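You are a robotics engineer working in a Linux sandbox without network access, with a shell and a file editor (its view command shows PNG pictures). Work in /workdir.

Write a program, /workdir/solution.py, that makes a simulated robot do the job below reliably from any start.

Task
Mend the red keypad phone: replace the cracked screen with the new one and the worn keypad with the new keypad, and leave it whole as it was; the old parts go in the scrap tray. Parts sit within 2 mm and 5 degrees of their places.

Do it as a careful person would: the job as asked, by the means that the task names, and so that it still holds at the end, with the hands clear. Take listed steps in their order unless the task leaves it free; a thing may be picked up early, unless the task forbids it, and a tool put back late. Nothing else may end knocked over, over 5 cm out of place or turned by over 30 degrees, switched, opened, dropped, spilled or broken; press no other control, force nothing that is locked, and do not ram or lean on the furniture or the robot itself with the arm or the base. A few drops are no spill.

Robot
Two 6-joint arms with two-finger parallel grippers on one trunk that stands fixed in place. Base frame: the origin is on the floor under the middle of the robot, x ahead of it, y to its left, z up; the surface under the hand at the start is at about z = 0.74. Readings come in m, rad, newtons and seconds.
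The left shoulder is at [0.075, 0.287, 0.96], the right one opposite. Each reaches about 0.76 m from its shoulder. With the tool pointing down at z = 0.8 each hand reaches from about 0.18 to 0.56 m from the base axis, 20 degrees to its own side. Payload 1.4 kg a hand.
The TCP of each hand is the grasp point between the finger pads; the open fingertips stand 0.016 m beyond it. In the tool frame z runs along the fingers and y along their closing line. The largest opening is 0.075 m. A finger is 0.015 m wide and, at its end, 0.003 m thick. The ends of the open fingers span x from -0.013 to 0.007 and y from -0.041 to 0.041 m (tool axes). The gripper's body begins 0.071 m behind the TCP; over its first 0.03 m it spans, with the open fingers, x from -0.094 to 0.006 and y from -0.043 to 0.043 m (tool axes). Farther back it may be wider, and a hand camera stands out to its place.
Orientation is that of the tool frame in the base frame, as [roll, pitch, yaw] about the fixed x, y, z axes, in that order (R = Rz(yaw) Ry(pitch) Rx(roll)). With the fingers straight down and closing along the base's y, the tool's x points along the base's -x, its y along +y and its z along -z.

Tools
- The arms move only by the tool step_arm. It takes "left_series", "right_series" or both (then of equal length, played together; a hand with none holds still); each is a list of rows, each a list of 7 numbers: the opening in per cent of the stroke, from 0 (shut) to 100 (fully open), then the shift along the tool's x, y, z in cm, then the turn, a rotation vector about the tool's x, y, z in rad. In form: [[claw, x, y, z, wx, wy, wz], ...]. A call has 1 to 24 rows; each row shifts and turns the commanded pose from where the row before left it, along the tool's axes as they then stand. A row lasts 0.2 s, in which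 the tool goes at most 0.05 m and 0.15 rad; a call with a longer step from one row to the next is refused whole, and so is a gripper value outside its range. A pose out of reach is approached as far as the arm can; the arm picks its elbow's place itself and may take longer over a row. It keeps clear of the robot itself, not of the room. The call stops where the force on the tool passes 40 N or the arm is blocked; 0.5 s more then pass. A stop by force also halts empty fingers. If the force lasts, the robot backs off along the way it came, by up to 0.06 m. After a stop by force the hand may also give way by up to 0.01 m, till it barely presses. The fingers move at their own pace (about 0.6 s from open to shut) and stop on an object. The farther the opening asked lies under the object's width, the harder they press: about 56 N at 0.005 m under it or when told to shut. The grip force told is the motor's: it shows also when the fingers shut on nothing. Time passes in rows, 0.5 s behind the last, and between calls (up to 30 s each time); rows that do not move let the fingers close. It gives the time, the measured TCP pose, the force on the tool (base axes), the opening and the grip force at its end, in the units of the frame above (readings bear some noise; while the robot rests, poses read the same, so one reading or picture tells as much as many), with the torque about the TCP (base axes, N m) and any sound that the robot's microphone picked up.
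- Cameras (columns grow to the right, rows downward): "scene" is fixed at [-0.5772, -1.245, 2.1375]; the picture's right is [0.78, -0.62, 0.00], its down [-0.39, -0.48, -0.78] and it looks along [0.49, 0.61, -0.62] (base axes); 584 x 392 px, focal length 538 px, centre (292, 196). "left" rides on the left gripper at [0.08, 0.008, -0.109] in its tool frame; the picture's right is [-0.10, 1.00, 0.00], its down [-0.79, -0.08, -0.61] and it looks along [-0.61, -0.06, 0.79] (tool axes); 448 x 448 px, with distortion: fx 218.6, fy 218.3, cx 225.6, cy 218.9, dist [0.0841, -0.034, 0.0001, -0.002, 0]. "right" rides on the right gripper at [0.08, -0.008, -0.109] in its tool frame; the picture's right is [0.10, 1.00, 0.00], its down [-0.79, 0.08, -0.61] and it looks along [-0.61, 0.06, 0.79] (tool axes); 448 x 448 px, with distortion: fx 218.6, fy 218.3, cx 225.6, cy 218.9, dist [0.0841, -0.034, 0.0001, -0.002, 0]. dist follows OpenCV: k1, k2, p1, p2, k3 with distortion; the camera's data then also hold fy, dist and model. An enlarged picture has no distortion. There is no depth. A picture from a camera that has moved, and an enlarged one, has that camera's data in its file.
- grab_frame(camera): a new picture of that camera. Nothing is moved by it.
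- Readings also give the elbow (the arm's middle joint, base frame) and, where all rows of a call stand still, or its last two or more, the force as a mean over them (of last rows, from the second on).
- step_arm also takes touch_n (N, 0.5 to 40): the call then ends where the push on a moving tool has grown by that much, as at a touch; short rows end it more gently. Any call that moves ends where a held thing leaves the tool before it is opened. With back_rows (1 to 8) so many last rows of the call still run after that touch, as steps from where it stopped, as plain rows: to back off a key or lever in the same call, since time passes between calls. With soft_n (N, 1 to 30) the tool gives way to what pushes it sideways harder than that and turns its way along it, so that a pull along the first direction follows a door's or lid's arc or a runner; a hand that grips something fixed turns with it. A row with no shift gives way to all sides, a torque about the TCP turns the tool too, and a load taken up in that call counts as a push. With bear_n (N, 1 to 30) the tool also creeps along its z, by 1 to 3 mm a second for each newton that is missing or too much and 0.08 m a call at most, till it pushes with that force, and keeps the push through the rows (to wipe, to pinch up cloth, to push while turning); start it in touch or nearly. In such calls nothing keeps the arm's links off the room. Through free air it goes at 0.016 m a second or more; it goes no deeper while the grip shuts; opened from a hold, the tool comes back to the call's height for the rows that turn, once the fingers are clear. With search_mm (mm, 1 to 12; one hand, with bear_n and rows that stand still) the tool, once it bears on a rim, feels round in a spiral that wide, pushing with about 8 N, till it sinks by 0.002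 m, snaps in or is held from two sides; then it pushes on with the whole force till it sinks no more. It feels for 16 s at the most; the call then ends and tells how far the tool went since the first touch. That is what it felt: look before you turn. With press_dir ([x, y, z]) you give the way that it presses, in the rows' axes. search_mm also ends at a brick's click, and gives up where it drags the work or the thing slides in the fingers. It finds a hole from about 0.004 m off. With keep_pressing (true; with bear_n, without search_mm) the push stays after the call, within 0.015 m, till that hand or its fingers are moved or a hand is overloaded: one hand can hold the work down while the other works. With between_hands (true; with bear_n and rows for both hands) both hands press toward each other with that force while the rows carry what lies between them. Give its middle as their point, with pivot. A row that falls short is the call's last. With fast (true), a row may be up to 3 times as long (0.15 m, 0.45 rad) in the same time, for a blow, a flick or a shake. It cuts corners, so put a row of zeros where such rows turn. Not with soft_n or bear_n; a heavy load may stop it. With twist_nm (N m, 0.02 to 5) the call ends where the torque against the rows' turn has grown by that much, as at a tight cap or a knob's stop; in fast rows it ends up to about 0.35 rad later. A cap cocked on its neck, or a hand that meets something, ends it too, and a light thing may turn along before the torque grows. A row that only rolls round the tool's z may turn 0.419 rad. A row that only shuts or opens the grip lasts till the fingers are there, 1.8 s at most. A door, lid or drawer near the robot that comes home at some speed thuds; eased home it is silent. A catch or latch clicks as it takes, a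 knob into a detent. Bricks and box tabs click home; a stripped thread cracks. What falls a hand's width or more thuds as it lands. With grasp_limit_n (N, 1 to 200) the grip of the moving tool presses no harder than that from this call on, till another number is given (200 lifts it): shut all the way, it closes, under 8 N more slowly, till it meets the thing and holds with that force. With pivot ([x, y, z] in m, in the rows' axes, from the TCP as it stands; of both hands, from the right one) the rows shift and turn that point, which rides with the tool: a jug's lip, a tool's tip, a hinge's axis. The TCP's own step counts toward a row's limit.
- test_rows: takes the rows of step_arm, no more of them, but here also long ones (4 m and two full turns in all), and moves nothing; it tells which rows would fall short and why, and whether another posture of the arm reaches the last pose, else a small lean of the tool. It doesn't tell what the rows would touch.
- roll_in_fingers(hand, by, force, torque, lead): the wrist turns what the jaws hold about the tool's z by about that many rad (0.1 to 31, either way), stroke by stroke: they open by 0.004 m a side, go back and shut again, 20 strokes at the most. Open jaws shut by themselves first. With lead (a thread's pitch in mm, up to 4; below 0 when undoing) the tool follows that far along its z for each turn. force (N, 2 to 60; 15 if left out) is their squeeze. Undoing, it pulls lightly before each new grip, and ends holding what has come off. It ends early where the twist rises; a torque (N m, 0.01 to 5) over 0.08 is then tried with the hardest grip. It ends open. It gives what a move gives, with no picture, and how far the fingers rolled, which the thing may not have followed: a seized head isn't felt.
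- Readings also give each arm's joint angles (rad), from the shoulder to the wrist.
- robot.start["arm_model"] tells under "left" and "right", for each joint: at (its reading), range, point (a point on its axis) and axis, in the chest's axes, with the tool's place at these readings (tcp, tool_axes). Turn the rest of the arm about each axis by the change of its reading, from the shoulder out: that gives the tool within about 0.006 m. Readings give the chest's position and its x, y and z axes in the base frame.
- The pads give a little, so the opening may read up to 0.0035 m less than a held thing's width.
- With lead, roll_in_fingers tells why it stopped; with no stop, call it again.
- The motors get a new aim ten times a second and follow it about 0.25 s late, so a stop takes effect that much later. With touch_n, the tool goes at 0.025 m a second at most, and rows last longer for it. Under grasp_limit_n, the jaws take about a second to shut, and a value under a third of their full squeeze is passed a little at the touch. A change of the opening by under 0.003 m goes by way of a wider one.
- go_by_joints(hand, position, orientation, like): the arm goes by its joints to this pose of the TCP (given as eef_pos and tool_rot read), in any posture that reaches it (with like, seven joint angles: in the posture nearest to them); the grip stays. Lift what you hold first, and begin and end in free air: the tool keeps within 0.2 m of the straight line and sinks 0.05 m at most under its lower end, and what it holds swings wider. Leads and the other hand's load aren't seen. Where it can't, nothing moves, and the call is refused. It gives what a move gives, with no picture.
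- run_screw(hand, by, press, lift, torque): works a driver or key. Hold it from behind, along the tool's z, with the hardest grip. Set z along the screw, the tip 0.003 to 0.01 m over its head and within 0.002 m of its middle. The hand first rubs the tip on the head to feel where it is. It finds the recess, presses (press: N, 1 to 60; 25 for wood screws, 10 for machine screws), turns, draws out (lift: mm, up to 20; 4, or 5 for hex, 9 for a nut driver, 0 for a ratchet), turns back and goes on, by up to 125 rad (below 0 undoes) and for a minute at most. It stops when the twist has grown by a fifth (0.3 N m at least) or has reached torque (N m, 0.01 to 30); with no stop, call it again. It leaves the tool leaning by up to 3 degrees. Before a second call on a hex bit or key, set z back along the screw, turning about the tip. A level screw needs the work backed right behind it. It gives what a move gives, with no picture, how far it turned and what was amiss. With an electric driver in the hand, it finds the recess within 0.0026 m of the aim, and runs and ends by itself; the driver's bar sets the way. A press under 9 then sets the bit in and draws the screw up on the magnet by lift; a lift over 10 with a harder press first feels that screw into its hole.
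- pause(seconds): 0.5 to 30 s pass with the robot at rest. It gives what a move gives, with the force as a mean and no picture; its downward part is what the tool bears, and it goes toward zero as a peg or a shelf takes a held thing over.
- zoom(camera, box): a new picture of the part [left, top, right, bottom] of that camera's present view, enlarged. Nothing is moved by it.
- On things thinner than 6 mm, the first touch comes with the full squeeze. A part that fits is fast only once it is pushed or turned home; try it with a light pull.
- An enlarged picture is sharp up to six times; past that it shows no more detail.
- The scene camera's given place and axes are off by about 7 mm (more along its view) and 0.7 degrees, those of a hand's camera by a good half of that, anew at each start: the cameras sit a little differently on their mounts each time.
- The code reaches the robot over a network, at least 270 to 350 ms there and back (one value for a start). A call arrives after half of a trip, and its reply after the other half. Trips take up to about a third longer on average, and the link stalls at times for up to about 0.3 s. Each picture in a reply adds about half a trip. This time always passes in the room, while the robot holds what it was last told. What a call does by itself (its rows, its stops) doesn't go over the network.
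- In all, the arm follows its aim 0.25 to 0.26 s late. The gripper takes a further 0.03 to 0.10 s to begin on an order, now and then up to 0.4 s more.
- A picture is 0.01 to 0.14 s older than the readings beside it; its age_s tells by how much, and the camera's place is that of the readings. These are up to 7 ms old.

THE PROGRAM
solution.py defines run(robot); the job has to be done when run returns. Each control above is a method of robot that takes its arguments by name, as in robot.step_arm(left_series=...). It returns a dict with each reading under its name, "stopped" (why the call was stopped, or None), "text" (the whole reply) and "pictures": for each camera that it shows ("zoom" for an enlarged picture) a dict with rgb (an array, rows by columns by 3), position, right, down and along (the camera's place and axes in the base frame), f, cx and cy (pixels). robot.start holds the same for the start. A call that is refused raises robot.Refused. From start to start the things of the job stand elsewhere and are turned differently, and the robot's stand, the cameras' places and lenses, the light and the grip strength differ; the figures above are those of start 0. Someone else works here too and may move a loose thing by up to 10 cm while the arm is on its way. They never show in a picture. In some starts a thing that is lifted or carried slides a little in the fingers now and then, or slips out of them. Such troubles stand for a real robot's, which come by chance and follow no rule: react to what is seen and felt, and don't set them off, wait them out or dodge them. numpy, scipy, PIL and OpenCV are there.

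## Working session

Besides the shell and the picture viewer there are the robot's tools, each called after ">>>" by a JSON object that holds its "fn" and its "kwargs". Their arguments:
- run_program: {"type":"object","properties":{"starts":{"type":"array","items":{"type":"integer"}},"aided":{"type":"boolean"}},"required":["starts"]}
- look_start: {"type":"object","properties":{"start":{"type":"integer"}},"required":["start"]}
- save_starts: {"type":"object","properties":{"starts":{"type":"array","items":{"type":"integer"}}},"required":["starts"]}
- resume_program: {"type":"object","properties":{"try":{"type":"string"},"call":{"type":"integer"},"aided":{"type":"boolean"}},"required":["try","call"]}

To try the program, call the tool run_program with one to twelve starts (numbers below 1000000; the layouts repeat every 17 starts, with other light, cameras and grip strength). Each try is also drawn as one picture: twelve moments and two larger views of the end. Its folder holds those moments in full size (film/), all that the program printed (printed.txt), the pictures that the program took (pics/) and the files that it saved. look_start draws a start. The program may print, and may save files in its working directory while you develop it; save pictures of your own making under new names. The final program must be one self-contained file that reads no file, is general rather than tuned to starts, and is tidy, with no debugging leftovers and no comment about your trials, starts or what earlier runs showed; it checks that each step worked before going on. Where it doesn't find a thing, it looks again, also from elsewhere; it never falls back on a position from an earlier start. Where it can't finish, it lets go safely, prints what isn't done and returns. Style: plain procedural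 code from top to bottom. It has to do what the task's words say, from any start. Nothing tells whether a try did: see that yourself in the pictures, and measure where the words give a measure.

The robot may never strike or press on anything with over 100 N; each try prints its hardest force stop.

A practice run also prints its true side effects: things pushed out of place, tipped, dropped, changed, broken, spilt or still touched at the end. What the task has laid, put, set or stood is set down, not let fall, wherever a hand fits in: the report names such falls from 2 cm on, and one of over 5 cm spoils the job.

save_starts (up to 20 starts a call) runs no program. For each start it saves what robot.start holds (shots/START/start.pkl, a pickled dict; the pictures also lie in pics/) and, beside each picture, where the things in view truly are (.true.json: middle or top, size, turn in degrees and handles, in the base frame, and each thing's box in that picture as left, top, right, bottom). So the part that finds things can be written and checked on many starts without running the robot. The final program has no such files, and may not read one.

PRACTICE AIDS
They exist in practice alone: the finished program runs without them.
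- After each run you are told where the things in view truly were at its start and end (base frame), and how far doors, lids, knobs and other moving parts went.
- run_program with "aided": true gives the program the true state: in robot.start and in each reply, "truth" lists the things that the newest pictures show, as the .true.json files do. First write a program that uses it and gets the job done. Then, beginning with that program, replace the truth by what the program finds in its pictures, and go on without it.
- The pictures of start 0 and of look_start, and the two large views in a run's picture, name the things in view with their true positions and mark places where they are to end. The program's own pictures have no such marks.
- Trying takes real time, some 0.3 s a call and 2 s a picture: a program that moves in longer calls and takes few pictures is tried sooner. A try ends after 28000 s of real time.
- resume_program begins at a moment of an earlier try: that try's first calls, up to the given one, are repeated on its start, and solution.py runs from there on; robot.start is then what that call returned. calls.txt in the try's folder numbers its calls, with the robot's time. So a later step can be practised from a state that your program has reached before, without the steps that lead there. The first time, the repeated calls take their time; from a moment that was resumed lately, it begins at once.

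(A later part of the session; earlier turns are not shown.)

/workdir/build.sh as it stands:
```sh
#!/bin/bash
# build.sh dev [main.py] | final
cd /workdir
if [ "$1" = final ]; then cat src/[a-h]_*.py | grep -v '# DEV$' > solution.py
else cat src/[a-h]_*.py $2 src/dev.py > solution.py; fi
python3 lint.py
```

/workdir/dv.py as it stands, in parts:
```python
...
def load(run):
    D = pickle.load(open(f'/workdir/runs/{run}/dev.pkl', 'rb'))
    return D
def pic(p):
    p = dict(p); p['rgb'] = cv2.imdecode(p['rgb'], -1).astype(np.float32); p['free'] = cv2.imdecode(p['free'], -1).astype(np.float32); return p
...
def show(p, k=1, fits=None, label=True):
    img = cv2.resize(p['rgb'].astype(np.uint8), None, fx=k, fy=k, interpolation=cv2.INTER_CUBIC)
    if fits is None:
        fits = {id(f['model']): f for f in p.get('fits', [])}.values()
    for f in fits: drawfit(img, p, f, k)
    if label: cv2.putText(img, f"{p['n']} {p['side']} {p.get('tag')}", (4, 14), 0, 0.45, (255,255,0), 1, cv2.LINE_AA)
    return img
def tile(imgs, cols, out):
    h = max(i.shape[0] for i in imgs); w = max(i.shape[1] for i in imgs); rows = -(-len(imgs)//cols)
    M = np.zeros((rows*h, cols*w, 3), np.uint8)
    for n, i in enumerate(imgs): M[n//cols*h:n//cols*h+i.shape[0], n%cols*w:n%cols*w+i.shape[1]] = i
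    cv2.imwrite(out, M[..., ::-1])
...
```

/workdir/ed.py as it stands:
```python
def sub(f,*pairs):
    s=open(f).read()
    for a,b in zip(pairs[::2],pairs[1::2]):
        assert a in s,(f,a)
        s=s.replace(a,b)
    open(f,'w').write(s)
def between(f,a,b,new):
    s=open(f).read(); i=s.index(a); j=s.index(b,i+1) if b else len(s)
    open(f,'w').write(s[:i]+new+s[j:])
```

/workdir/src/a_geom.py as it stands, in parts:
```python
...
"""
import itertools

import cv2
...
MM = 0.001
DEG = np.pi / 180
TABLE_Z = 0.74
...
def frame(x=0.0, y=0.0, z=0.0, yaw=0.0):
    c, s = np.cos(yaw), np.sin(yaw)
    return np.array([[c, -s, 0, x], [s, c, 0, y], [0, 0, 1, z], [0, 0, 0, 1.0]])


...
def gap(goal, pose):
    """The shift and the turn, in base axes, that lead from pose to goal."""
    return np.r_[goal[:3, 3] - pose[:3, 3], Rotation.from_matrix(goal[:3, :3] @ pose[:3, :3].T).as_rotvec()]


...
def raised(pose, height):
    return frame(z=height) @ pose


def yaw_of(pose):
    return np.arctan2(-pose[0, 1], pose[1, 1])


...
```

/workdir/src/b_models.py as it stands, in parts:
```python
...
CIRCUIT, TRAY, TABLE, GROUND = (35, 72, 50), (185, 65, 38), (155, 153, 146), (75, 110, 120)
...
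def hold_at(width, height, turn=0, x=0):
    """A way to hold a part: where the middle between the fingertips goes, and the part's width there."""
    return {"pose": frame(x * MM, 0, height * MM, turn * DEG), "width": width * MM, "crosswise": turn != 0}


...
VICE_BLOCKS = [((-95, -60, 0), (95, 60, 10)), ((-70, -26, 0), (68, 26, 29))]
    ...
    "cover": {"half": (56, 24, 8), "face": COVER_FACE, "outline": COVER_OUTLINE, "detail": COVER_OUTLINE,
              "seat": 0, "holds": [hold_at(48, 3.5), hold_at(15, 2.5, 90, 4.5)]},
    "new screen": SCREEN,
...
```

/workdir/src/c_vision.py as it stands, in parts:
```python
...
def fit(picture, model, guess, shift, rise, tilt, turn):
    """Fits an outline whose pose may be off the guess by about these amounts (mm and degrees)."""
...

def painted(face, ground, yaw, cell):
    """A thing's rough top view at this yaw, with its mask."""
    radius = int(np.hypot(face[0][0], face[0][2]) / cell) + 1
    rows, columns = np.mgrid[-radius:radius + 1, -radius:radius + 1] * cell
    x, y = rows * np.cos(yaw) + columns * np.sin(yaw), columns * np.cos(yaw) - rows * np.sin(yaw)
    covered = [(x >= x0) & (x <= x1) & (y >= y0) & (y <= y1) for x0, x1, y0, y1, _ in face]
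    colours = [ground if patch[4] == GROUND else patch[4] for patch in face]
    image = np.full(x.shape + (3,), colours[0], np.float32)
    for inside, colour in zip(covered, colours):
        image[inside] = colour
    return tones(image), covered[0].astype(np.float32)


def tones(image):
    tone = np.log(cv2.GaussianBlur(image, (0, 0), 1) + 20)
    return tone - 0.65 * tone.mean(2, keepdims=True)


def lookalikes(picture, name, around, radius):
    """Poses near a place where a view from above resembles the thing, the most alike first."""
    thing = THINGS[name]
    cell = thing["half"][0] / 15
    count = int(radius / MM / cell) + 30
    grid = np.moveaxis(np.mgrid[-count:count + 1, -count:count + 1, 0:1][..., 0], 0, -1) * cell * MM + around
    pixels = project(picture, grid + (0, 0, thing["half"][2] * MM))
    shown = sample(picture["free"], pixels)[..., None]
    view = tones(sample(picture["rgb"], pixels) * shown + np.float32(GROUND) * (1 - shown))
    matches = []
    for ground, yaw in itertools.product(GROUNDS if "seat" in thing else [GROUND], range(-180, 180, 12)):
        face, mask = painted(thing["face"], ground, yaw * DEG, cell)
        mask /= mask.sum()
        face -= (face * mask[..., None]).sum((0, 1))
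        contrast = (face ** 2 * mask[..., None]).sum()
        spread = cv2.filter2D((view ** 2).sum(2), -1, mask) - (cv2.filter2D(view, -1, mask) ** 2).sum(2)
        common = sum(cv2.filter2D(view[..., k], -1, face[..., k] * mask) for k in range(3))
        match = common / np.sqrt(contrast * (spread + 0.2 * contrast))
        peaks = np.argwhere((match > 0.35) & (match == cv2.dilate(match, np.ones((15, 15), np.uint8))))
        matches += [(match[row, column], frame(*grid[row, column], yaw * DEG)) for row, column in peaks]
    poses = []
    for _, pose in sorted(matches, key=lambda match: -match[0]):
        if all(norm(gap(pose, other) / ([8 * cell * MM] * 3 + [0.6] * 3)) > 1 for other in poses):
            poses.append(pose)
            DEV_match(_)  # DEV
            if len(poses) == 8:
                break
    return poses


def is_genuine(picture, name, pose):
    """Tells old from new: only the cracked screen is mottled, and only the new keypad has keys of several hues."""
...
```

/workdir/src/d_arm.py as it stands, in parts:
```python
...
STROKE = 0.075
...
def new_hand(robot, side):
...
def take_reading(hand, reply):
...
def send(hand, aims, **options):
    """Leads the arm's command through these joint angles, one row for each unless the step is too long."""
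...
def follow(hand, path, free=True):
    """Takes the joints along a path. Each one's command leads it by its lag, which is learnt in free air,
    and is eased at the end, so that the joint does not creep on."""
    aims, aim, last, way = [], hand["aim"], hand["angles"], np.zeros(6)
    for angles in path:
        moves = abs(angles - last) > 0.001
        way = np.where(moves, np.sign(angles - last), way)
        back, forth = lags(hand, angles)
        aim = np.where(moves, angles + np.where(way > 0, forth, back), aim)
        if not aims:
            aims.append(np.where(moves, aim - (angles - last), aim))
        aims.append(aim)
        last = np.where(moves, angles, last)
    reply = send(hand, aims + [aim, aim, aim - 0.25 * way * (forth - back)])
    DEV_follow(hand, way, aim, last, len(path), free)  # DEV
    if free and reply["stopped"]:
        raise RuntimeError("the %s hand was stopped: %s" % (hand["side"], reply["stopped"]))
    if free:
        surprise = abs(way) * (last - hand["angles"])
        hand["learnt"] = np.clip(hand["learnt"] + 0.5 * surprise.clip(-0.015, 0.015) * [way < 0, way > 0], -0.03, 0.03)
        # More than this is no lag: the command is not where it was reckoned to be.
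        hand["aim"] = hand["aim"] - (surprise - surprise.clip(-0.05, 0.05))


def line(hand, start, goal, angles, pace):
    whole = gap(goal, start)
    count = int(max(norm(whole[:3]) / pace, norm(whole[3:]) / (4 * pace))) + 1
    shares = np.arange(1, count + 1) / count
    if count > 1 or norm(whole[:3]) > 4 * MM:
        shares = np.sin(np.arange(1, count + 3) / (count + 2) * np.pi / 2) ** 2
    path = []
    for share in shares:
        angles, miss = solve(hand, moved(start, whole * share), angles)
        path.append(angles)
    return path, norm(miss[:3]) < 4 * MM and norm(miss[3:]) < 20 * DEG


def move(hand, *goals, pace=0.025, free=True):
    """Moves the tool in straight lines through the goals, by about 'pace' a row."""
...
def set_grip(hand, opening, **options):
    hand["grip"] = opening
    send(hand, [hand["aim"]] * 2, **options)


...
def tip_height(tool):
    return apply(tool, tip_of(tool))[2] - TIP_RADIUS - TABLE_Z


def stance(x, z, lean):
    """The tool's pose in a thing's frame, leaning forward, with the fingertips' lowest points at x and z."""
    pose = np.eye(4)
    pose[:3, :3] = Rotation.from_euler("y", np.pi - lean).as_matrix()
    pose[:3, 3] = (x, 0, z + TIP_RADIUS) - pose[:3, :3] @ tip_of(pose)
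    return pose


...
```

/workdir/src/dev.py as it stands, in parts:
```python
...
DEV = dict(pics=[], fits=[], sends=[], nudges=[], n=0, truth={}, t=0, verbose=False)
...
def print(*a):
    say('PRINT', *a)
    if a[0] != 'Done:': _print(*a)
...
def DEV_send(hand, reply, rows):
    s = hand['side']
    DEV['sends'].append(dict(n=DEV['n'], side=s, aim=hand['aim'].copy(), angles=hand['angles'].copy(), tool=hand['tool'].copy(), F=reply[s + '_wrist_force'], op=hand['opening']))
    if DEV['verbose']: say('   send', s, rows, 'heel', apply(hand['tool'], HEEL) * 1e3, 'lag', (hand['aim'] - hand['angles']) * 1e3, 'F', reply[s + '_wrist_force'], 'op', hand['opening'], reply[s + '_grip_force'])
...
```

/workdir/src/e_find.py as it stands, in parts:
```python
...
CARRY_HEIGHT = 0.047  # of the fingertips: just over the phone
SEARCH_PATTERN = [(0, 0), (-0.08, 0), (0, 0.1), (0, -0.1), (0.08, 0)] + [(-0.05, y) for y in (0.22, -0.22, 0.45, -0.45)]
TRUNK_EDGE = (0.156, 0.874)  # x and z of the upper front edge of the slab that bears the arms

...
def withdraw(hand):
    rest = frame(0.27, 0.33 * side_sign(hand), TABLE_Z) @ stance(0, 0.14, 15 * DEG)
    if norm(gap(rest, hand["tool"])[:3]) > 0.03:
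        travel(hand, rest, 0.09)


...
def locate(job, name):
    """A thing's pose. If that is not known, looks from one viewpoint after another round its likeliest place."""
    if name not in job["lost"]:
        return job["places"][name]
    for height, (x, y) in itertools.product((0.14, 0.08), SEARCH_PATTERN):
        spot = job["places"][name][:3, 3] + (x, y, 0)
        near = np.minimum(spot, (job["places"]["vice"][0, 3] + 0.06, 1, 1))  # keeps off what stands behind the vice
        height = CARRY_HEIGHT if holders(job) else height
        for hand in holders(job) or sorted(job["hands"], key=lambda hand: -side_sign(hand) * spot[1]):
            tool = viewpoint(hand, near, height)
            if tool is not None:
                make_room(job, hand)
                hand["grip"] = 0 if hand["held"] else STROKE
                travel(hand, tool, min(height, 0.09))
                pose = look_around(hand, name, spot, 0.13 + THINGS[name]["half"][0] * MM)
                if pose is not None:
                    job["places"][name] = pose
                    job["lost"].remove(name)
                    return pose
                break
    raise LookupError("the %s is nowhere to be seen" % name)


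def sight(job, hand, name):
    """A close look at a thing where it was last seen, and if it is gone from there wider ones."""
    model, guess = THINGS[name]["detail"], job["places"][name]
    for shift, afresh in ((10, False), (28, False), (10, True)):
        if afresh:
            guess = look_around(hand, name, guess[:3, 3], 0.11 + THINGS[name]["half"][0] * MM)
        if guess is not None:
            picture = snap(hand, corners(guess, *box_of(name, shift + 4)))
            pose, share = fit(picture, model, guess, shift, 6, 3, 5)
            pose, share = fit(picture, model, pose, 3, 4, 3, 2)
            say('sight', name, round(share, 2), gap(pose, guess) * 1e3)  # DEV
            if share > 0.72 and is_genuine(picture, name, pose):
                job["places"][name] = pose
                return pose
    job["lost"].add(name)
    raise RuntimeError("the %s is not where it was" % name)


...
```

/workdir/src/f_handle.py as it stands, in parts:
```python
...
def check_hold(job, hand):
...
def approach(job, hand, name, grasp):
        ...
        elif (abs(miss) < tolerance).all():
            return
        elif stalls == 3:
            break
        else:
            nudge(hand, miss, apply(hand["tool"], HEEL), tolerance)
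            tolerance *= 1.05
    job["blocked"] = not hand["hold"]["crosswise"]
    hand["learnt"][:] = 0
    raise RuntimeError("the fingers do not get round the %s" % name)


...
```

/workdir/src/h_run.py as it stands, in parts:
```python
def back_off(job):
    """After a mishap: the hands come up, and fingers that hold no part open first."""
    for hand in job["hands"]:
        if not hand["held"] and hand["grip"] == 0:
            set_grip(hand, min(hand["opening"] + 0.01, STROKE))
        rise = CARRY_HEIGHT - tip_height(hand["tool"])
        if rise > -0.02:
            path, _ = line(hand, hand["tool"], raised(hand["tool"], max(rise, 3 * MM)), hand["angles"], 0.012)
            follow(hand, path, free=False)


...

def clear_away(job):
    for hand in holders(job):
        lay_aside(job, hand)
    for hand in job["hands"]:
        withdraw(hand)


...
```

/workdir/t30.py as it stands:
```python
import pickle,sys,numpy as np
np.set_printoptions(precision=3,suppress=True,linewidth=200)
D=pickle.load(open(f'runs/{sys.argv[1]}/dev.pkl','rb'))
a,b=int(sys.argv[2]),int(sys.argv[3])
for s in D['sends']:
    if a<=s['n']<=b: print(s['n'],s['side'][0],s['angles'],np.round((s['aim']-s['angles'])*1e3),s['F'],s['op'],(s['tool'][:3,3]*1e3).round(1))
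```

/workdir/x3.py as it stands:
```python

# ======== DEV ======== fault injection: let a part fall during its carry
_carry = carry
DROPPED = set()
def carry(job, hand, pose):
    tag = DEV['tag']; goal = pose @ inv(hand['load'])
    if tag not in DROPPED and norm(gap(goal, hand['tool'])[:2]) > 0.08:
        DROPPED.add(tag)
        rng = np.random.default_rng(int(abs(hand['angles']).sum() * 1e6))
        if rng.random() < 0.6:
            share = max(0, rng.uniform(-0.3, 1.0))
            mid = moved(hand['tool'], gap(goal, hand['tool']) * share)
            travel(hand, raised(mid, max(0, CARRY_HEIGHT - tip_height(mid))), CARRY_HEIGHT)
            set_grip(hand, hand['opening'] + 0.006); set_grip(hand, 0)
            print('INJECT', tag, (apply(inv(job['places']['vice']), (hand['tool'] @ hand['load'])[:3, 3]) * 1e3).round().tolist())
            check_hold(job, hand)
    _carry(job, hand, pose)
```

```bash
cd /workdir && ./pr 022_start53 28 52 | cut -c1-140; echo; ./pr 022_start62 262 300 | cut -c1-140
```

```text
[29 63s] PRINT INJECT park cover [-5.0, 63.0, 43.0]
[29 63s] PRINT Trying again: the cover is not in the fingers
[33 70s] look_around cover left [451.5 76.7 752. ] 0.186 [ -1.3 0.6 -3.4 -362.9 -3.8 -29. ] 0.97
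[33 70s] hindrance [np.float64(1.4), np.float64(-4.0)] False
[33 70s] choose cover left True 10 0
[36 79s] sight cover 0.88 [ -2.3 -2. -2.9 -28.1 26.9 -3.1]
[36 79s] miss [ 0.3 -4.7 -30.7 -31.8 26.3 -3.2]
[38 82s] sight cover 0.65 [ 0.4 -0.6 0.5 3. 0.1 -1.4]
[39 82s] sight cover 0.64 [ 0.3 -0.6 0.6 3.6 -1.2 0.4]
[40 82s] look_around cover left [447.9 75.3 745.7] 0.166 None fallen 0.78
[40 82s] PRINT Trying again: the cover is not where it was
[44 95s] look_around cover left [447.9 75.3 745.7] 0.186 [ 2. 1.6 2.1 -362.4 -1.3 -29.3] 0.97
[44 95s] hindrance [np.float64(2.1), np.float64(-3.2)] False
[44 95s] choose cover left True 10 0
[47 104s] sight cover 0.86 [ -2.1 -2. -1.7 -29.9 23.7 -3.1]
[47 104s] miss [ -2.2 -1.6 -31.3 -30.4 26.8 -2.8]
[49 107s] sight cover 0.62 [ 0.5 -0. 0.1 7.7 0.5 -2.2]
[50 107s] sight cover 0.62 [ 0.4 -0.1 0.2 5.8 -1.2 -0.4]
[51 107s] look_around cover left [447.8 74.9 746.2] 0.166 None fallen 0.78
[51 107s] PRINT Trying again: the cover is not where it was

[263 513s] sight cover 0.73 [ 0.9 -0.7 -0.3 -1.8 -2.4 -0.5]
[263 513s] miss [ 0.4 -2.2 -7.1 -6.1 1.9 -0.3]
[265 516s] sight cover 0.72 [-0.2 -0.8 -0.1 -5.4 1.9 0.6]
[265 516s] miss [ 0.4 -2.2 -7. -6.7 2.5 -0.3]
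[267 518s] sight cover 0.72 [ 0. -0.1 -0. 0.3 0.2 -0.6]
[267 518s] miss [ 0.4 -2.2 -7. -6.3 2.8 -0.7]
[267 518s] PRINT Trying again: the fingers do not get round the cover
[268 522s] hindrance [np.float64(11.5), np.float64(1.7)] False
[268 522s] choose cover left True 10 1
[270 526s] sight cover 0.74 [-0.7 1.5 0.5 3.9 8.9 7.3]
[270 526s] miss [ -3.1 2.5 -31.5 6.4 10.1 4.4]
[272 529s] sight cover 0.73 [ 1.3 1.3 0.1 2.4 -1.3 2.3]
[272 529s] miss [ -0.3 0.6 -15.3 -0.1 1.3 0.7]
[274 532s] sight cover 0.72 [ 0.4 -0.1 -0.2 -0.7 -9.4 -6.1]
[275 532s] sight cover 0.71 [ 0.4 -0.1 -0.1 -0.2 -8.5 -5. ]
[277 532s] fallen? cover 0.72 [ 0.4 3.7 -0.1 64.3 48. -26.1]
[278 532s] fallen? cover 0.38 [ -3.1 9.6 0.1 527.3 233.5 45.6]
[279 532s] fallen? cover 0.74 [ 7. 3.3 -4. -677.4 99.2 151. ]
[280 532s] fallen? cover 0.36 [ 3.4 -14.6 16.7 -16. 70.5 -3.8]
[281 532s] fallen? cover 0.62 [ 2.7 9.6 -10. -675. 82.9 87.5]
[282 532s] fallen? cover 0.6 [ 8. 29.2 -24.3 236.2 58.9 -27.1]
[282 532s] look_around cover left [444.3 198.9 738.2] 0.166 None fallen 0.78
[282 532s] PRINT Trying again: the cover is not where it was
[286 562s] look_around cover left [444.3 198.9 738.2] 0.186 [ 3.5 -6.1 0.5 -9.9 10.1 -33.4] 1.0
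[286 562s] hindrance [np.float64(7.7), np.float64(-0.8)] False
[286 562s] choose cover left True 10 1
[289 571s] sight cover 0.72 [-3.1 6.3 -1.1 72.4 33.8 10.4]
[289 571s] miss [ -1.2 7.2 -28. 73. 27.8 9.9]
[291 575s] sight cover 0.73 [-1.2 -1.5 0.3 3.6 5.9 -8.6]
[291 575s] miss [ -1.4 -0.8 -16.5 6. 4. -7. ]
[293 578s] sight cover 0.72 [ 1.5 -0.7 0.1 -2.8 -4.2 -1.3]
[293 578s] miss [ 3. -1.6 -7.4 -3.6 -8.6 -0.5]
[295 580s] sight cover 0.72 [-0.1 -0.9 -0.2 -3.4 0.7 -0.2]
[295 580s] miss [ 2.9 -1.7 -7.3 -3.5 -8.2 -0.6]
[297 583s] sight cover 0.72 [-0. -0. -0. 0.4 0.7 0.1]
[297 583s] miss [ 2.9 -1.6 -7.2 -3.1 -7.4 -0.5]
[297 583s] PRINT Trying again: the fingers do not get round the cover
[298 586s] hindrance [np.float64(11.4), np.float64(1.6)] False
[298 586s] choose cover left True 10 1
[300 590s] sight cover 0.74 [-1.7 1.3 0.3 1.5 1.7 2.7]
[300 590s] miss [ -2.4 1.1 -31.6 2. 5.2 -2.5]
```

```bash
cd /workdir && cat > t54.py <<'E'
from dv import *
ims=[]
for a in sys.argv[3:]:
    run,ns=a.split(':'); D=load(run)
    for n in ns.split(','):
        raw=n.endswith('r'); p=[p for p in D['pics'] if p['n']>=int(n.rstrip('r'))][0]; ims.append(show(pic(p),float(sys.argv[2]),[] if raw else None))
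tile(ims,int(sys.argv[1]),'o.png')
E
grep -n "INJECT scrap worn" runs/022_start5[28]/log.txt; python3 t54.py 3 0.9 022_start53:33,36,38 022_start62:286,289,297
```

```text
runs/022_start52/log.txt:74:[89 166s] PRINT INJECT scrap worn keypad [-26.0, 214.0, 47.0]
runs/022_start58/log.txt:33:[44 99s] PRINT INJECT scrap worn keypad [-28.0, 98.0, 41.0]
```

View /workdir/o.png

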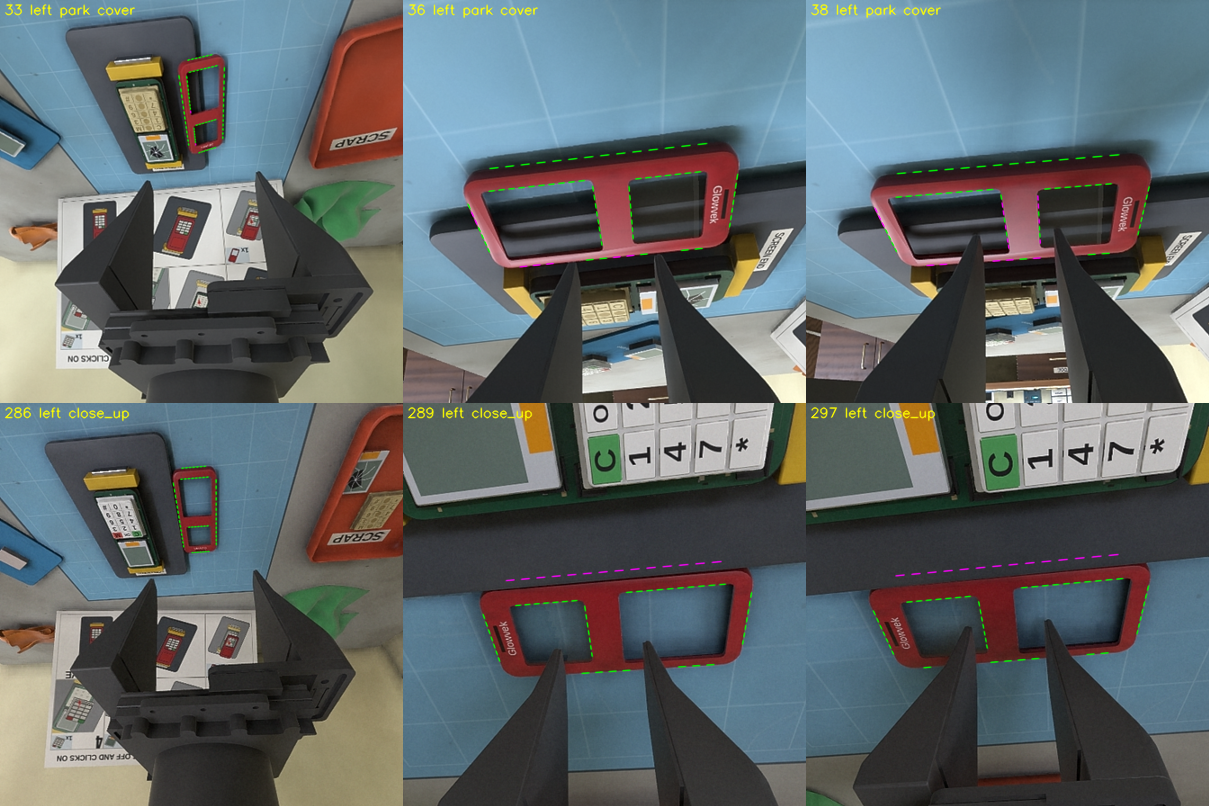

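```bash
cd /workdir; ./pr 022_start58 44 58 | cut -c1-120; grep -n "cannot be made out" runs/022_start58/log.txt | head -1; grep "look_around\|stopped:" runs/022_start52/log.txt | head -14 | cut -c1-120; grep -n "choose cracked" runs/022_start52/log.txt | head -1; python3 t54.py 3 0.9 022_start58:48r,49,50 022_start52:93r,94,95
```

```text
[44 99s] PRINT INJECT scrap worn keypad [-28.0, 98.0, 41.0]
[44 99s] PRINT Trying again: the worn keypad is not in the fingers
[49 106s] fallen? worn keypad 0.14 [ -3.2 -6. -7.6 61.1 564.5 -131.8]
[50 106s] fallen? worn keypad 0.23 [ -3. -6.2 -7.3 47.7 576.5 -73.8]
[51 106s] fallen? worn keypad 0.34 [ 9.7 -1.3 -5.8 261.3 -101.3 -70. ]
[52 106s] fallen? worn keypad 0.37 [ 12.3 0.4 4.3 -276.4 -88.9 -132.6]
[53 106s] fallen? worn keypad 0.32 [ 2.5 -8.9 -6.3 -607.6 134.3 -104.6]
[54 106s] fallen? worn keypad 0.31 [ 3.1 -11.6 -8.8 -849.5 59. -71. ]
[54 106s] look_around worn keypad left [425.7 62.3 752. ] 0.1545 None fallen 0.78
[57 131s] fallen? worn keypad 0.28 [ -2.6 11.6 -6.4 -667.5 -65.5 89.6]
[58 131s] fallen? worn keypad 0.29 [ -3.1 2. -7.2 -620.6 -80.4 129.9]
332:[383 897s] PRINT Trying again: the phone cannot be made out
[6 12s] look_around vice right [420.  -1. 740.] 0.225 [ 32.7 -28.4   8.8  38.5  -2.   41.3] 0.81
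[8 16s] look_around vice right [452.7 -29.4 740. ] 0.12 [  3.8  -5.4   2.7  13.4 -15.9  36.1] 0.97
[11 26s] look_around vice left [455.1 -36.1 740. ] 0.12 [ -2.5 -11.9   4.6  -9.4  -4.4 -35.6] 0.94
[13 31s] look_around tray left [455.1 243.9 740. ] 0.21500000000000002 [    0.7    20.5    -2.     30.    -24.  -2942.6]
[34 75s] look_around cover left [447.   31.7 752. ] 0.186 [   3.8   -0.8   -8.6 -317.2  -23.2   52.9] 1.0
[99 173s] look_around worn keypad left [421.1 177.  752. ] 0.1545 None fallen 0.78
[107 190s] look_around worn keypad left [341.1 177.  752. ] 0.1545 None fallen 0.78
[115 208s] look_around worn keypad left [421.1 277.  752. ] 0.1545 None fallen 0.78
[123 228s] look_around worn keypad left [421.1  77.  752. ] 0.1545 None fallen 0.78
[131 251s] look_around worn keypad left [501.1 177.  752. ] 0.1545 None fallen 0.78
[139 276s] look_around worn keypad left [371.1 397.  752. ] 0.1545 None fallen 0.78
[148 303s] look_around worn keypad right [371.1 -43.  752. ] 0.1545 None fallen 0.78
[150 330s] PRINT Trying again: the left hand was stopped: stopped in row 10 (left hand): the arm was blocked (forearm on
[158 334s] look_around worn keypad left [421.1 177.  752. ] 0.1545 None fallen 0.78
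488:[504 1277s] choose cracked screen left False 20 0
```

View /workdir/o.png

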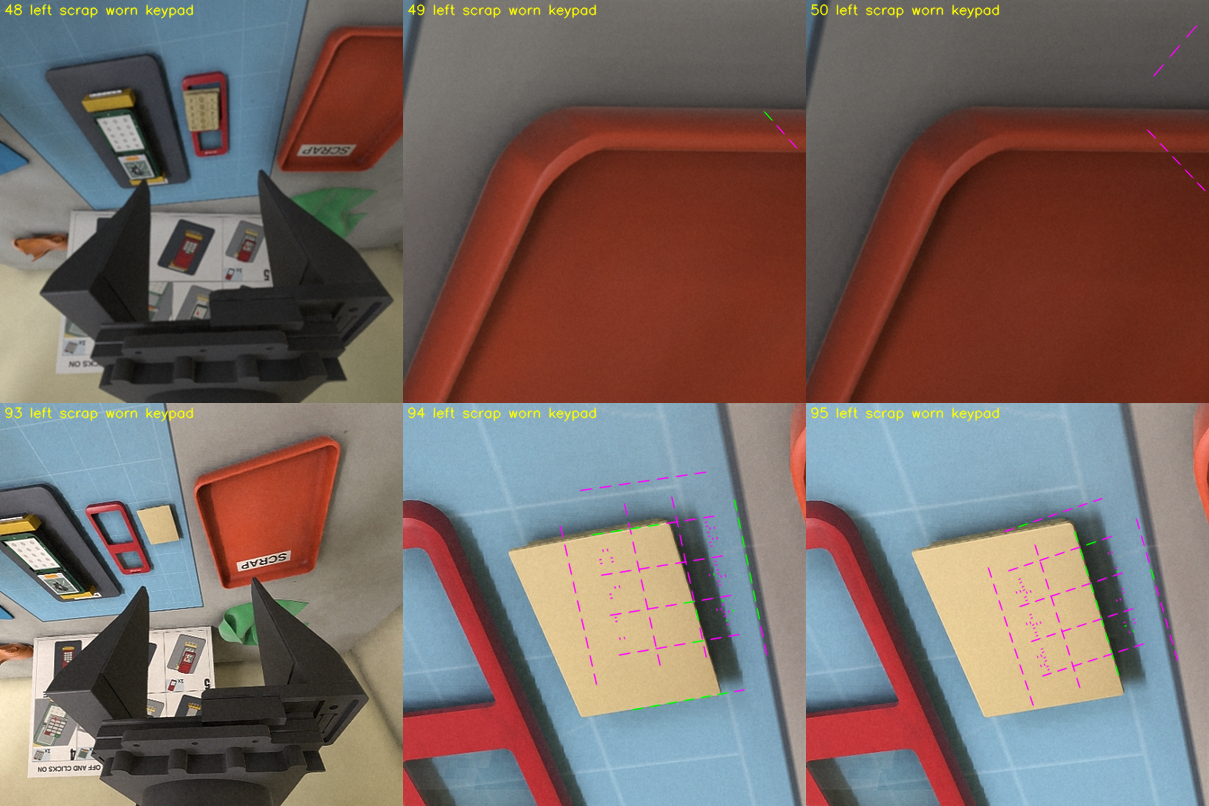

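```bash
cd /workdir && ./pr 022_start52 502 530 | grep -v sight | cut -c1-130; python3 t30.py 022_start52 500 520; python3 t54.py 2 0.9 022_start58:383 022_start52:513
```

```text
[502 1252s] fallen? worn keypad 0.21 [ 3. -4.7 -6.6 25.1 111.4 210.4]
[502 1252s] look_around worn keypad right [371.1 -43. 752. ] 0.1545 None fallen 0.78
[503 1274s] REPLY step_arm ['hardest press of base, trunk or arm so far: 35 N', 'stops so far: 6, the hardest at 40 N'] None
[504 1277s] REPLY step_arm ['the left forearm leant on something, up to 24 N', 'hardest press of base, trunk or arm so far: 35 N',
[504 1277s] PRINT Trying again: the left hand was stopped: stopped in row 10 (left hand): the force on the tool passed its limit a
[504 1277s] hindrance [np.float64(-1.7), np.float64(-1.7)] False
[504 1277s] choose cracked screen left False 20 0
[505 1283s] REPLY step_arm ['hardest press of base, trunk or arm so far: 35 N', 'stops so far: 7, the hardest at 40 N'] None
[506 1283s] phone 0.97 [ 1.1 -2.7 1. -5.4 -6.2 2.1]
[507 1283s] miss [ -5. -7.2 -32.9 -8.6 -12. 3.6]
[508 1287s] REPLY step_arm ['hardest press of base, trunk or arm so far: 35 N', 'stops so far: 7, the hardest at 40 N'] None
[509 1287s] miss [-11.5 3.9 -25.7 18. 30. 0.9]
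[510 1290s] REPLY step_arm ['hardest press of base, trunk or arm so far: 35 N', 'stops so far: 7, the hardest at 40 N'] None
[511 1290s] miss [-10.8 4.6 -11.1 20.1 28.6 -3.2]
[512 1292s] REPLY step_arm ['hardest press of base, trunk or arm so far: 35 N', 'stops so far: 7, the hardest at 40 N'] None
[513 1292s] miss [ -9.5 6.6 -12.1 26.9 20.6 23.7]
[514 1295s] REPLY step_arm ['hardest press of base, trunk or arm so far: 35 N', 'stops so far: 7, the hardest at 40 N'] None
[515 1295s] miss [ -9.7 7.4 -12.1 31.6 21. 11.5]
[515 1295s] PRINT Trying again: the fingers do not get round the cracked screen
[516 1297s] REPLY step_arm ['hardest press of base, trunk or arm so far: 35 N', 'stops so far: 7, the hardest at 40 N'] None
[516 1297s] hindrance [np.float64(-2.0), np.float64(-1.9)] True
[516 1297s] choose cracked screen right True 10 18
[517 1303s] REPLY step_arm ['hardest press of base, trunk or arm so far: 35 N', 'stops so far: 7, the hardest at 40 N'] None
[518 1308s] REPLY step_arm ['hardest press of base, trunk or arm so far: 35 N', 'stops so far: 7, the hardest at 40 N'] None
[519 1308s] phone 0.8 [ 1.8 -2.4 -2.7 -20.4 -18.7 3.7]
[520 1308s] miss [-29.8 18.6 -33. 29. -12. -3.3]
[521 1312s] REPLY step_arm ['hardest press of base, trunk or arm so far: 35 N', 'stops so far: 7, the hardest at 40 N'] None
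[522 1312s] miss [ -3.4 31.1 1.5 49.4 -47.5 47. ]
[523 1316s] REPLY step_arm ['hardest press of base, trunk or arm so far: 35 N', 'stops so far: 7, the hardest at 40 N'] None
[524 1316s] miss [-13.8 31.6 2.4 42.2 -11.7 56.2]
[525 1318s] REPLY step_arm ['hardest press of base, trunk or arm so far: 35 N', 'stops so far: 7, the hardest at 40 N'] None
[526 1318s] miss [-22. 13.9 -8. 15.7 36.4 40.6]
[527 1320s] REPLY step_arm ['hardest press of base, trunk or arm so far: 35 N', 'stops so far: 7, the hardest at 40 N'] None
[528 1320s] miss [-14.5 27.4 -7.5 39.6 -9. 55.1]
[529 1323s] REPLY step_arm ['hardest press of base, trunk or arm so far: 35 N', 'stops so far: 7, the hardest at 40 N'] None
[530 1323s] miss [-19.8 21.2 -6.1 25.7 18.6 -7. ]
[530 1323s] PRINT Trying again: the fingers do not get round the cracked screen
503 r [-0.127 -0.251  2.369  0.716  1.577 -0.117] [ -2. -81.  58.  63. -75. -32.] [3.0, 1.0, 0.4] 0.0751 [ 284.3 -337.4  896.3]
504 l [-0.724  0.246  1.861  0.857  1.349 -0.749] [0. 0. 0. 0. 0. 0.] [2.8, 1.6, 1.5] 0.0751 [318.5 526.7 896.8]
505 l [0.692 1.075 0.817 0.953 1.766 0.627] [ 27. -29.  50.  -5.  -5.  15.] [-6.1, 5.6, 0.3] 0.0522 [481.8 -30.4 821.9]
508 l [0.703 1.078 0.845 0.874 1.775 0.639] [ 24. -49.  55.  -8. -12.  13.] [2.4, -1.8, -0.3] 0.0522 [486.8 -39.1 814.6]
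510 l [0.704 1.091 0.881 0.827 1.772 0.646] [ 24. -21.  49.  -4. -24.   9.] [-3.0, 3.0, 0.4] 0.0522 [485.7 -39.9 799.1]
512 l [0.703 1.091 0.876 0.829 1.754 0.621] [ 25. -21.  56.  -5. -24.   4.] [1.0, -2.5, 1.2] 0.0522 [484.8 -41.5 800.2]
514 l [0.703 1.091 0.876 0.829 1.754 0.635] [ 25. -21.  60.  -5. -25.  16.] [-2.8, 2.9, 1.7] 0.0522 [484.8 -42.1 800.2]
516 l [0.704 1.088 0.797 0.861 1.755 0.635] [ 24. -23.  60.  -9. -25.  16.] [1.8, -1.9, 1.7] 0.0522 [495.4 -51.6 824.7]
517 l [-0.119 -0.276  2.395  0.737  1.501 -0.152] [ -6. -19.  -8.  50. -26. -30.] [1.5, -1.0, 0.1] 0.0522 [274.3 331.6 892.5]
518 r [ 0.536  1.148  0.676  1.233  1.446 -1.075] [  71. -153.  277. -118.  -81.   31.] [-8.2, -3.9, 0.0] 0.0581 [510.7 -55.8 819.2]
```

View /workdir/runs/022_start52/film.png

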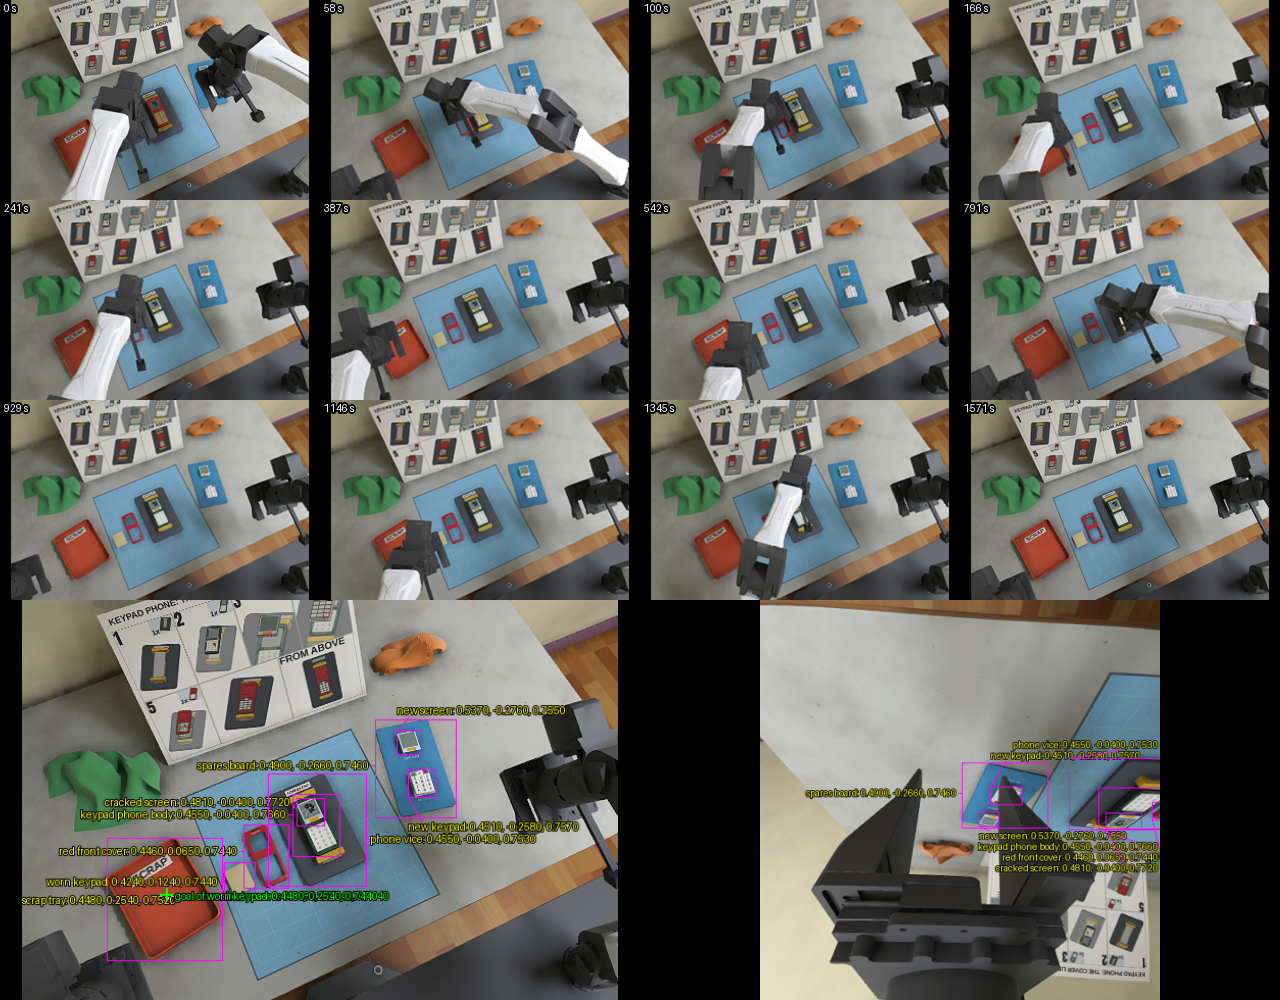

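```bash
cd /workdir; cat > x4.py <<'E'

def resync(hand):
    pose = hand["read"]
    like = np.insert(hand["angles"], 2, 0)
    reply = hand["robot"].go_by_joints(hand=hand["side"], position=pose[:3, 3].tolist(), orientation=Rotation.from_matrix(pose[:3, :3]).as_euler("xyz").tolist(), like=like.tolist())
    hand["aim"] = hand["angles"].copy(); take_reading(hand, reply)
    print('resync', reply['t'], (hand['aim'] - hand['angles']) * 1e3, reply['stopped'], hand['opening'])
def probe(hand, tag):
    out = []
    for s in (1, -1, 1, -1):
        hand['learnt'][:] = 0
        goal = hand['angles'] + s * 0.04 * np.array([1, -1, 1, 1, 1, 1]); follow(hand, [(goal + hand['angles']) / 2, goal], free=False); out.append(goal - hand['angles'])
    print(tag, hand['side'], np.mean(out, 0) * 1e3)
def run(robot):
    hands = [new_hand(robot, "left"), new_hand(robot, "right")]
    rng = np.random.default_rng(1)
    for h in hands: withdraw(h); probe(h, 'clean')
    set_grip(hands[0], 0.03)
    for k in range(2):
        h = hands[0]
        h['aim'] = h['aim'] + rng.uniform(-.03, .03, 6); probe(h, 'off')
        resync(h); probe(h, 'after'); probe(hands[1], 'other')
    h = hands[0]; move(h, frame(.42, .15, TABLE_Z) @ stance(0, .1, 15 * DEG)); probe(h, 'far'); resync(h); probe(h, 'far after')
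E
./build.sh dev x4.py
```

```text
long 1276     reply = hand["robot"].go_by_joints(h
long 1283         goal = hand['angles'] + s * 0.04
long 1294     h = hands[0]; move(h, frame(.42, .15
```

>>> {"fn": "run_program", "kwargs": {"starts": [0], "aided": true}}

```text
start 0: the program ran to its end; ended at 100 s after 47 calls; force stops 0; side effects: none; picture: runs/023_start0/film.png
truly, at the start (base frame, m): new screen middle [0.494, -0.19, 0.755], turned -90.0 degrees; new keypad middle [0.406, -0.189, 0.757], turned -90.0 degrees; keypad phone body middle [0.405, 0.01, 0.766], turned -90.0 degrees; red front cover middle [0.405, 0.01, 0.773], turned -90.0 degrees; cracked screen middle [0.431, 0.01, 0.772], turned -90.0 degrees; worn keypad middle [0.38, 0.01, 0.773], turned -90.0 degrees; mend scrap top [0.393, 0.292, 0.744], turned -67.0 degrees; spares board middle [0.446, -0.189, 0.746], turned -90.0 degrees; phone vice middle [0.405, 0.01, 0.753], turned -90.0 degrees; scrap tray middle [0.393, 0.292, 0.752], turned -67.0 degrees
truly, at the end (base frame, m): new screen middle [0.494, -0.19, 0.755], turned -90.0 degrees; new keypad middle [0.406, -0.189, 0.757], turned -90.0 degrees; keypad phone body middle [0.405, 0.01, 0.766], turned -90.0 degrees; red front cover middle [0.405, 0.01, 0.773], turned -90.0 degrees; cracked screen middle [0.431, 0.01, 0.772], turned -90.0 degrees; worn keypad middle [0.38, 0.01, 0.773], turned -90.0 degrees; mend scrap top [0.393, 0.292, 0.744], turned -67.0 degrees; phone vice middle [0.405, 0.01, 0.753], turned -90.0 degrees; scrap tray middle [0.393, 0.292, 0.752], turned -67.0 degrees; spares board middle [0.446, -0.189, 0.746], turned -90.0 degrees; green cloth middle [0.665, 0.338, 0.757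], its own corners [[0.67, 0.446, 0.741], [0.706, 0.324, 0.748], [0.657, 0.285, 0.783], [0.586, 0.421, 0.741]], 35% lying open; leaflet middle [0.738, 0.004, 0.873], turned -92.0 degrees; orange cloth middle [0.669, -0.321, 0.757], its own corners [[0.651, -0.348, 0.741], [0.682, -0.411, 0.741], [0.689, -0.382, 0.767], [0.662, -0.335, 0.8]], 16% lying open
clean left [-1.5  3.5 -1.7  1.  -1.9 -1.9]
clean right [ 0.9 -1.3  1.8 -1.2  2.8  1.2]
off left [  7.6  24.1 -17.7  29.   -7.5   2.4]
resync 34.0 [-1.4 -0.2 -0.2 -0.3 -1.3 -1.5] None 0.0297
after left [ 3.5 -3.9  4.2  4.7  3.7  3.2]
other right [ 1.8 -0.4 -0.4  1.   0.5  1.5]
off left [ 24.6 -12.7   9.4 -24.9  18.5  10.7]
resync 60.2 [-1.2 -0.1 -0.2 -0.1 -2.  -1.1] None 0.0297
after left [-0.1 -2.5  3.3 -2.1  0.   0.7]
other right [-0.4  0.9 -0.9  1.5  0.   0.8]
far left [ 0.7  1.1  0.1 -0.4 -0.5 -0.3]
resync 90.9 [-1.5  1.3 -0.5  0.2 -2.5  0.4] None 0.0297
far after left [-1.   0.9 -0.5 -0.6 -2.2 -1.2]
```

```bash
cd /workdir && cat > e1.py <<'E'
from ed import *
sub('src/a_geom.py','import itertools\n','import contextlib\nimport itertools\n')
sub('src/b_models.py','hold_at(15, 2.5, 90, 4.5)','hold_at(8, 2.5, 90, -52)')
c='src/c_vision.py'
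between(c,'def painted','def tones','''def painted(face, ground, yaw, cell):
    """A thing's rough top view at this yaw, with weights for all of it and for what is not the ground round it."""
    radius = int(np.hypot(face[0][0], face[0][2]) / cell) + 1
    rows, columns = np.mgrid[-radius:radius + 1, -radius:radius + 1] * cell
    x, y = rows * np.cos(yaw) + columns * np.sin(yaw), columns * np.cos(yaw) - rows * np.sin(yaw)
    covered = [(x >= x0) & (x <= x1) & (y >= y0) & (y <= y1) for x0, x1, y0, y1, _ in face]
    colours = [ground if patch[4] == GROUND else patch[4] for patch in face]
    image = np.full(x.shape + (3,), colours[0], np.float32)
    for inside, colour in zip(covered, colours):
        image[inside] = colour
    body = (image != colours[0]).any(2)
    return tones(image), np.float32(covered[0] / covered[0].sum()), np.float32(body / body.sum())


''')
sub(c,'''        face, mask = painted(thing["face"], ground, yaw * DEG, cell)
        mask /= mask.sum()
''','''        face, mask, body = painted(thing["face"], ground, yaw * DEG, cell)
        wrong_hue = (cv2.filter2D(view, -1, body) - (face * body[..., None]).sum((0, 1))).std(2)
''','''(spread + 0.2 * contrast))
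''','''(spread + 0.2 * contrast)) - 2 * np.maximum(wrong_hue - 0.08, 0)
''')
d='src/d_arm.py'
sub(d,'''            hand["aim"] = hand["angles"].copy()
            break
    DEV_send(hand, reply, len(rows))  # DEV
    return reply
''','''            hand["aim"] = hand["angles"].copy()
            raise RuntimeError(reply["stopped"])
    DEV_send(hand, reply, len(rows))  # DEV


def reset_command(hand):
    """Rows are steps from the last command, which a stop shifts. This sets it to a known pose: the present one."""
    turn = Rotation.from_matrix(hand["read"][:3, :3]).as_euler("xyz")
    reply = hand["robot"].go_by_joints(hand=hand["side"], position=hand["read"][:3, 3].tolist(),
                                       orientation=turn.tolist(), like=np.insert(hand["angles"], 2, 0).tolist())
    hand.update(aim=hand["angles"], learnt=np.zeros((2, 6)))
    take_reading(hand, reply)
''','    reply = send(hand, aims + [aim','    send(hand, aims + [aim')
between(d,'''    if free and reply["stopped"]:''','def line(','''    if free:
        surprise = np.clip(last - hand["angles"], -0.015, 0.015)
        hand["learnt"] = np.clip(hand["learnt"] + 0.5 * surprise * [way < 0, way > 0], -0.03, 0.03)


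''')
e='src/e_find.py'
sub(e,'''        near = np.minimum(spot, (job["places"]["vice"][0, 3] + 0.06, 1, 1))  # keeps off what stands behind the vice
''','''        near = np.clip(spot, *(job["places"]["vice"][:3, 3] + SEARCH_ROOM))
''','TRUNK_EDGE = (','SEARCH_ROOM = [(-1, -0.36, -1), (0.06, 0.36, 1)]  # round the vice: keeps off the walls and what stands behind it\nTRUNK_EDGE = (',
'''            pose, share = fit(picture, model, guess, shift, 6, 3, 5)
''','''            picture["solids"] = [(job["places"]["vice"], VICE_BLOCKS[0])]
            pose, share = fit(picture, model, guess, shift, 6, 3, 5)
''','''            if share > 0.72 and is_genuine(picture, name, pose):
''','''            expected = norm(gap(pose, guess) / np.repeat([3 * MM, 3 * DEG], 3)) < 1
            if share > (0.58 if expected else 0.72) and is_genuine(picture, name, pose):
''')
sub('src/f_handle.py','''    hand["learnt"][:] = 0
''','')
h='src/h_run.py'
between(h,'def back_off','def clear_away','''def back_off(hand):
    """After a mishap: the hand comes up, and fingers that hold no part open first."""
    if not hand["held"] and hand["grip"] == 0:
        set_grip(hand, min(hand["opening"] + 0.01, STROKE))
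    rise = CARRY_HEIGHT - tip_height(hand["tool"])
    if rise > -0.02:
        path, _ = line(hand, hand["tool"], raised(hand["tool"], max(rise, 3 * MM)), hand["angles"], 0.012)
        follow(hand, path, free=False)
    reset_command(hand)


def persist(job, step, *arguments):
    """Does a step, taking it up again after a mishap. Tells whether it got done."""
    mishaps = (RuntimeError, job["hands"][0]["robot"].Refused)
    for _ in range(8):
        try:
            DEV['verbose'] = False  # DEV
            step(job, *arguments)
            return True
        except LookupError as loss:
            print("Giving up:", loss)
            break
        except mishaps as mishap:
            print("Trying again:", mishap)
            DEV['verbose'] = False  # DEV
        for hand in job["hands"]:
            with contextlib.suppress(*mishaps):
                if hand["held"]:
                    check_hold(job, hand)
            with contextlib.suppress(*mishaps):
                back_off(hand)
    return False


''')
E
python3 e1.py && ./build.sh dev x3.py && cat > t55.py <<'E'
from dv import *
import time
store=pickle.load(open('/tmp/looks.pkl','rb')); res={}
for p in store[::2]:
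    if p['got'] is None: continue
    q=pic(p); del MATCH[:]; t=time.time(); L=lookalikes(q,p['name'],p['spot'],p['radius']); t=time.time()-t
    k=[i for i,r in enumerate(L) if norm(gap(r,p['got'])[:2])<.035 and abs(gap(r,p['got'])[5])<.4]
    res.setdefault(p['name'],[]).append((k[0] if k else 9,MATCH[k[0]] if k else 0,t))
for n,v in res.items(): v=np.array(v); print(n,'rank max',v[:,0].max(),'match',v[:,1].min(),np.median(v[:,1]),'t',v[:,2].mean().round(1))
for run in sorted(glob.glob('runs/02[02]_*')):
    D=load(run[5:])
    for l in open(run+'/log.txt'):
        if 'INJECT' in l and 'clear_away' not in l:
            n=int(l[1:].split()[0]); p=[p for p in D['pics'] if p['n']>n][0]
            name=' '.join(p['tag'].split()[1:]) or 'cover'; t=p['truth']['red front cover' if name=='cover' else name]
            q=pic(p); around=np.r_[t['centre'][:2],.752]; del MATCH[:]
            L=lookalikes(q,name,around,.15)
            k=[i for i,r in enumerate(L) if norm(r[:2,3]-around[:2])<.025 and abs((yaw_of(r)/DEG-t['yaw']-90+180)%360-180)<25]
            print(run[5:],name,t['tilt'],k[:1],MATCH[:4])
E
python3 t55.py
```

```text
vice rank max 5.0 match 0.5 0.778 t 0.3
new screen rank max 0.0 match 0.598 0.7855000000000001 t 4.3
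tray rank max 0.0 match 0.525 0.662 t 0.4
cover rank max 0.0 match 0.575 0.575 t 1.1
new keypad rank max 0.0 match 0.715 0.735 t 4.6
020_start51 cover 0 [0] [0.618, 0.414]
020_start52 worn keypad 0 [1] [0.798, 0.798, 0.585, 0.585]
020_start52 new screen 9 [0] [0.787, 0.627, 0.609, 0.586]
020_start52 new keypad 0 [0] [0.666, 0.573, 0.563, 0.517]
020_start53 cover 36 [0] [0.431, 0.365]
020_start58 worn keypad 12 [1] [0.675, 0.675, 0.612, 0.612]
020_start58 cracked screen 178 [0] [0.49, 0.483, 0.481, 0.443]
020_start60 cover 36 [0] [0.421]
020_start62 cover 0 [0] [0.591, 0.407]
022_start52 cover 18 [0] [0.608, 0.43, 0.355]
022_start52 worn keypad 180 [0] [0.773, 0.767, 0.546, 0.546]
022_start53 cover 21 [0] [0.537, 0.389]
022_start58 worn keypad 0 [] [0.491, 0.491, 0.471, 0.471]
022_start58 cracked screen 3 [0] [0.796, 0.638, 0.6, 0.573]
022_start58 new screen 0 [0] [0.755, 0.678, 0.633, 0.612]
022_start60 cover 0 [0] [0.7, 0.373, 0.359]
022_start60 worn keypad 5 [] [0.507, 0.505, 0.503, 0.503]
022_start60 cracked screen 4 [0] [0.816, 0.58, 0.579, 0.561]
022_start62 cracked screen 0 [0] [0.699, 0.55, 0.547, 0.487]
022_start62 new screen 0 [0] [0.728, 0.636, 0.622, 0.621]
022_start62 new keypad 0 [0] [0.793, 0.627, 0.54, 0.505]
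022_start62 cover 0 [0] [0.672, 0.371, 0.368]
```

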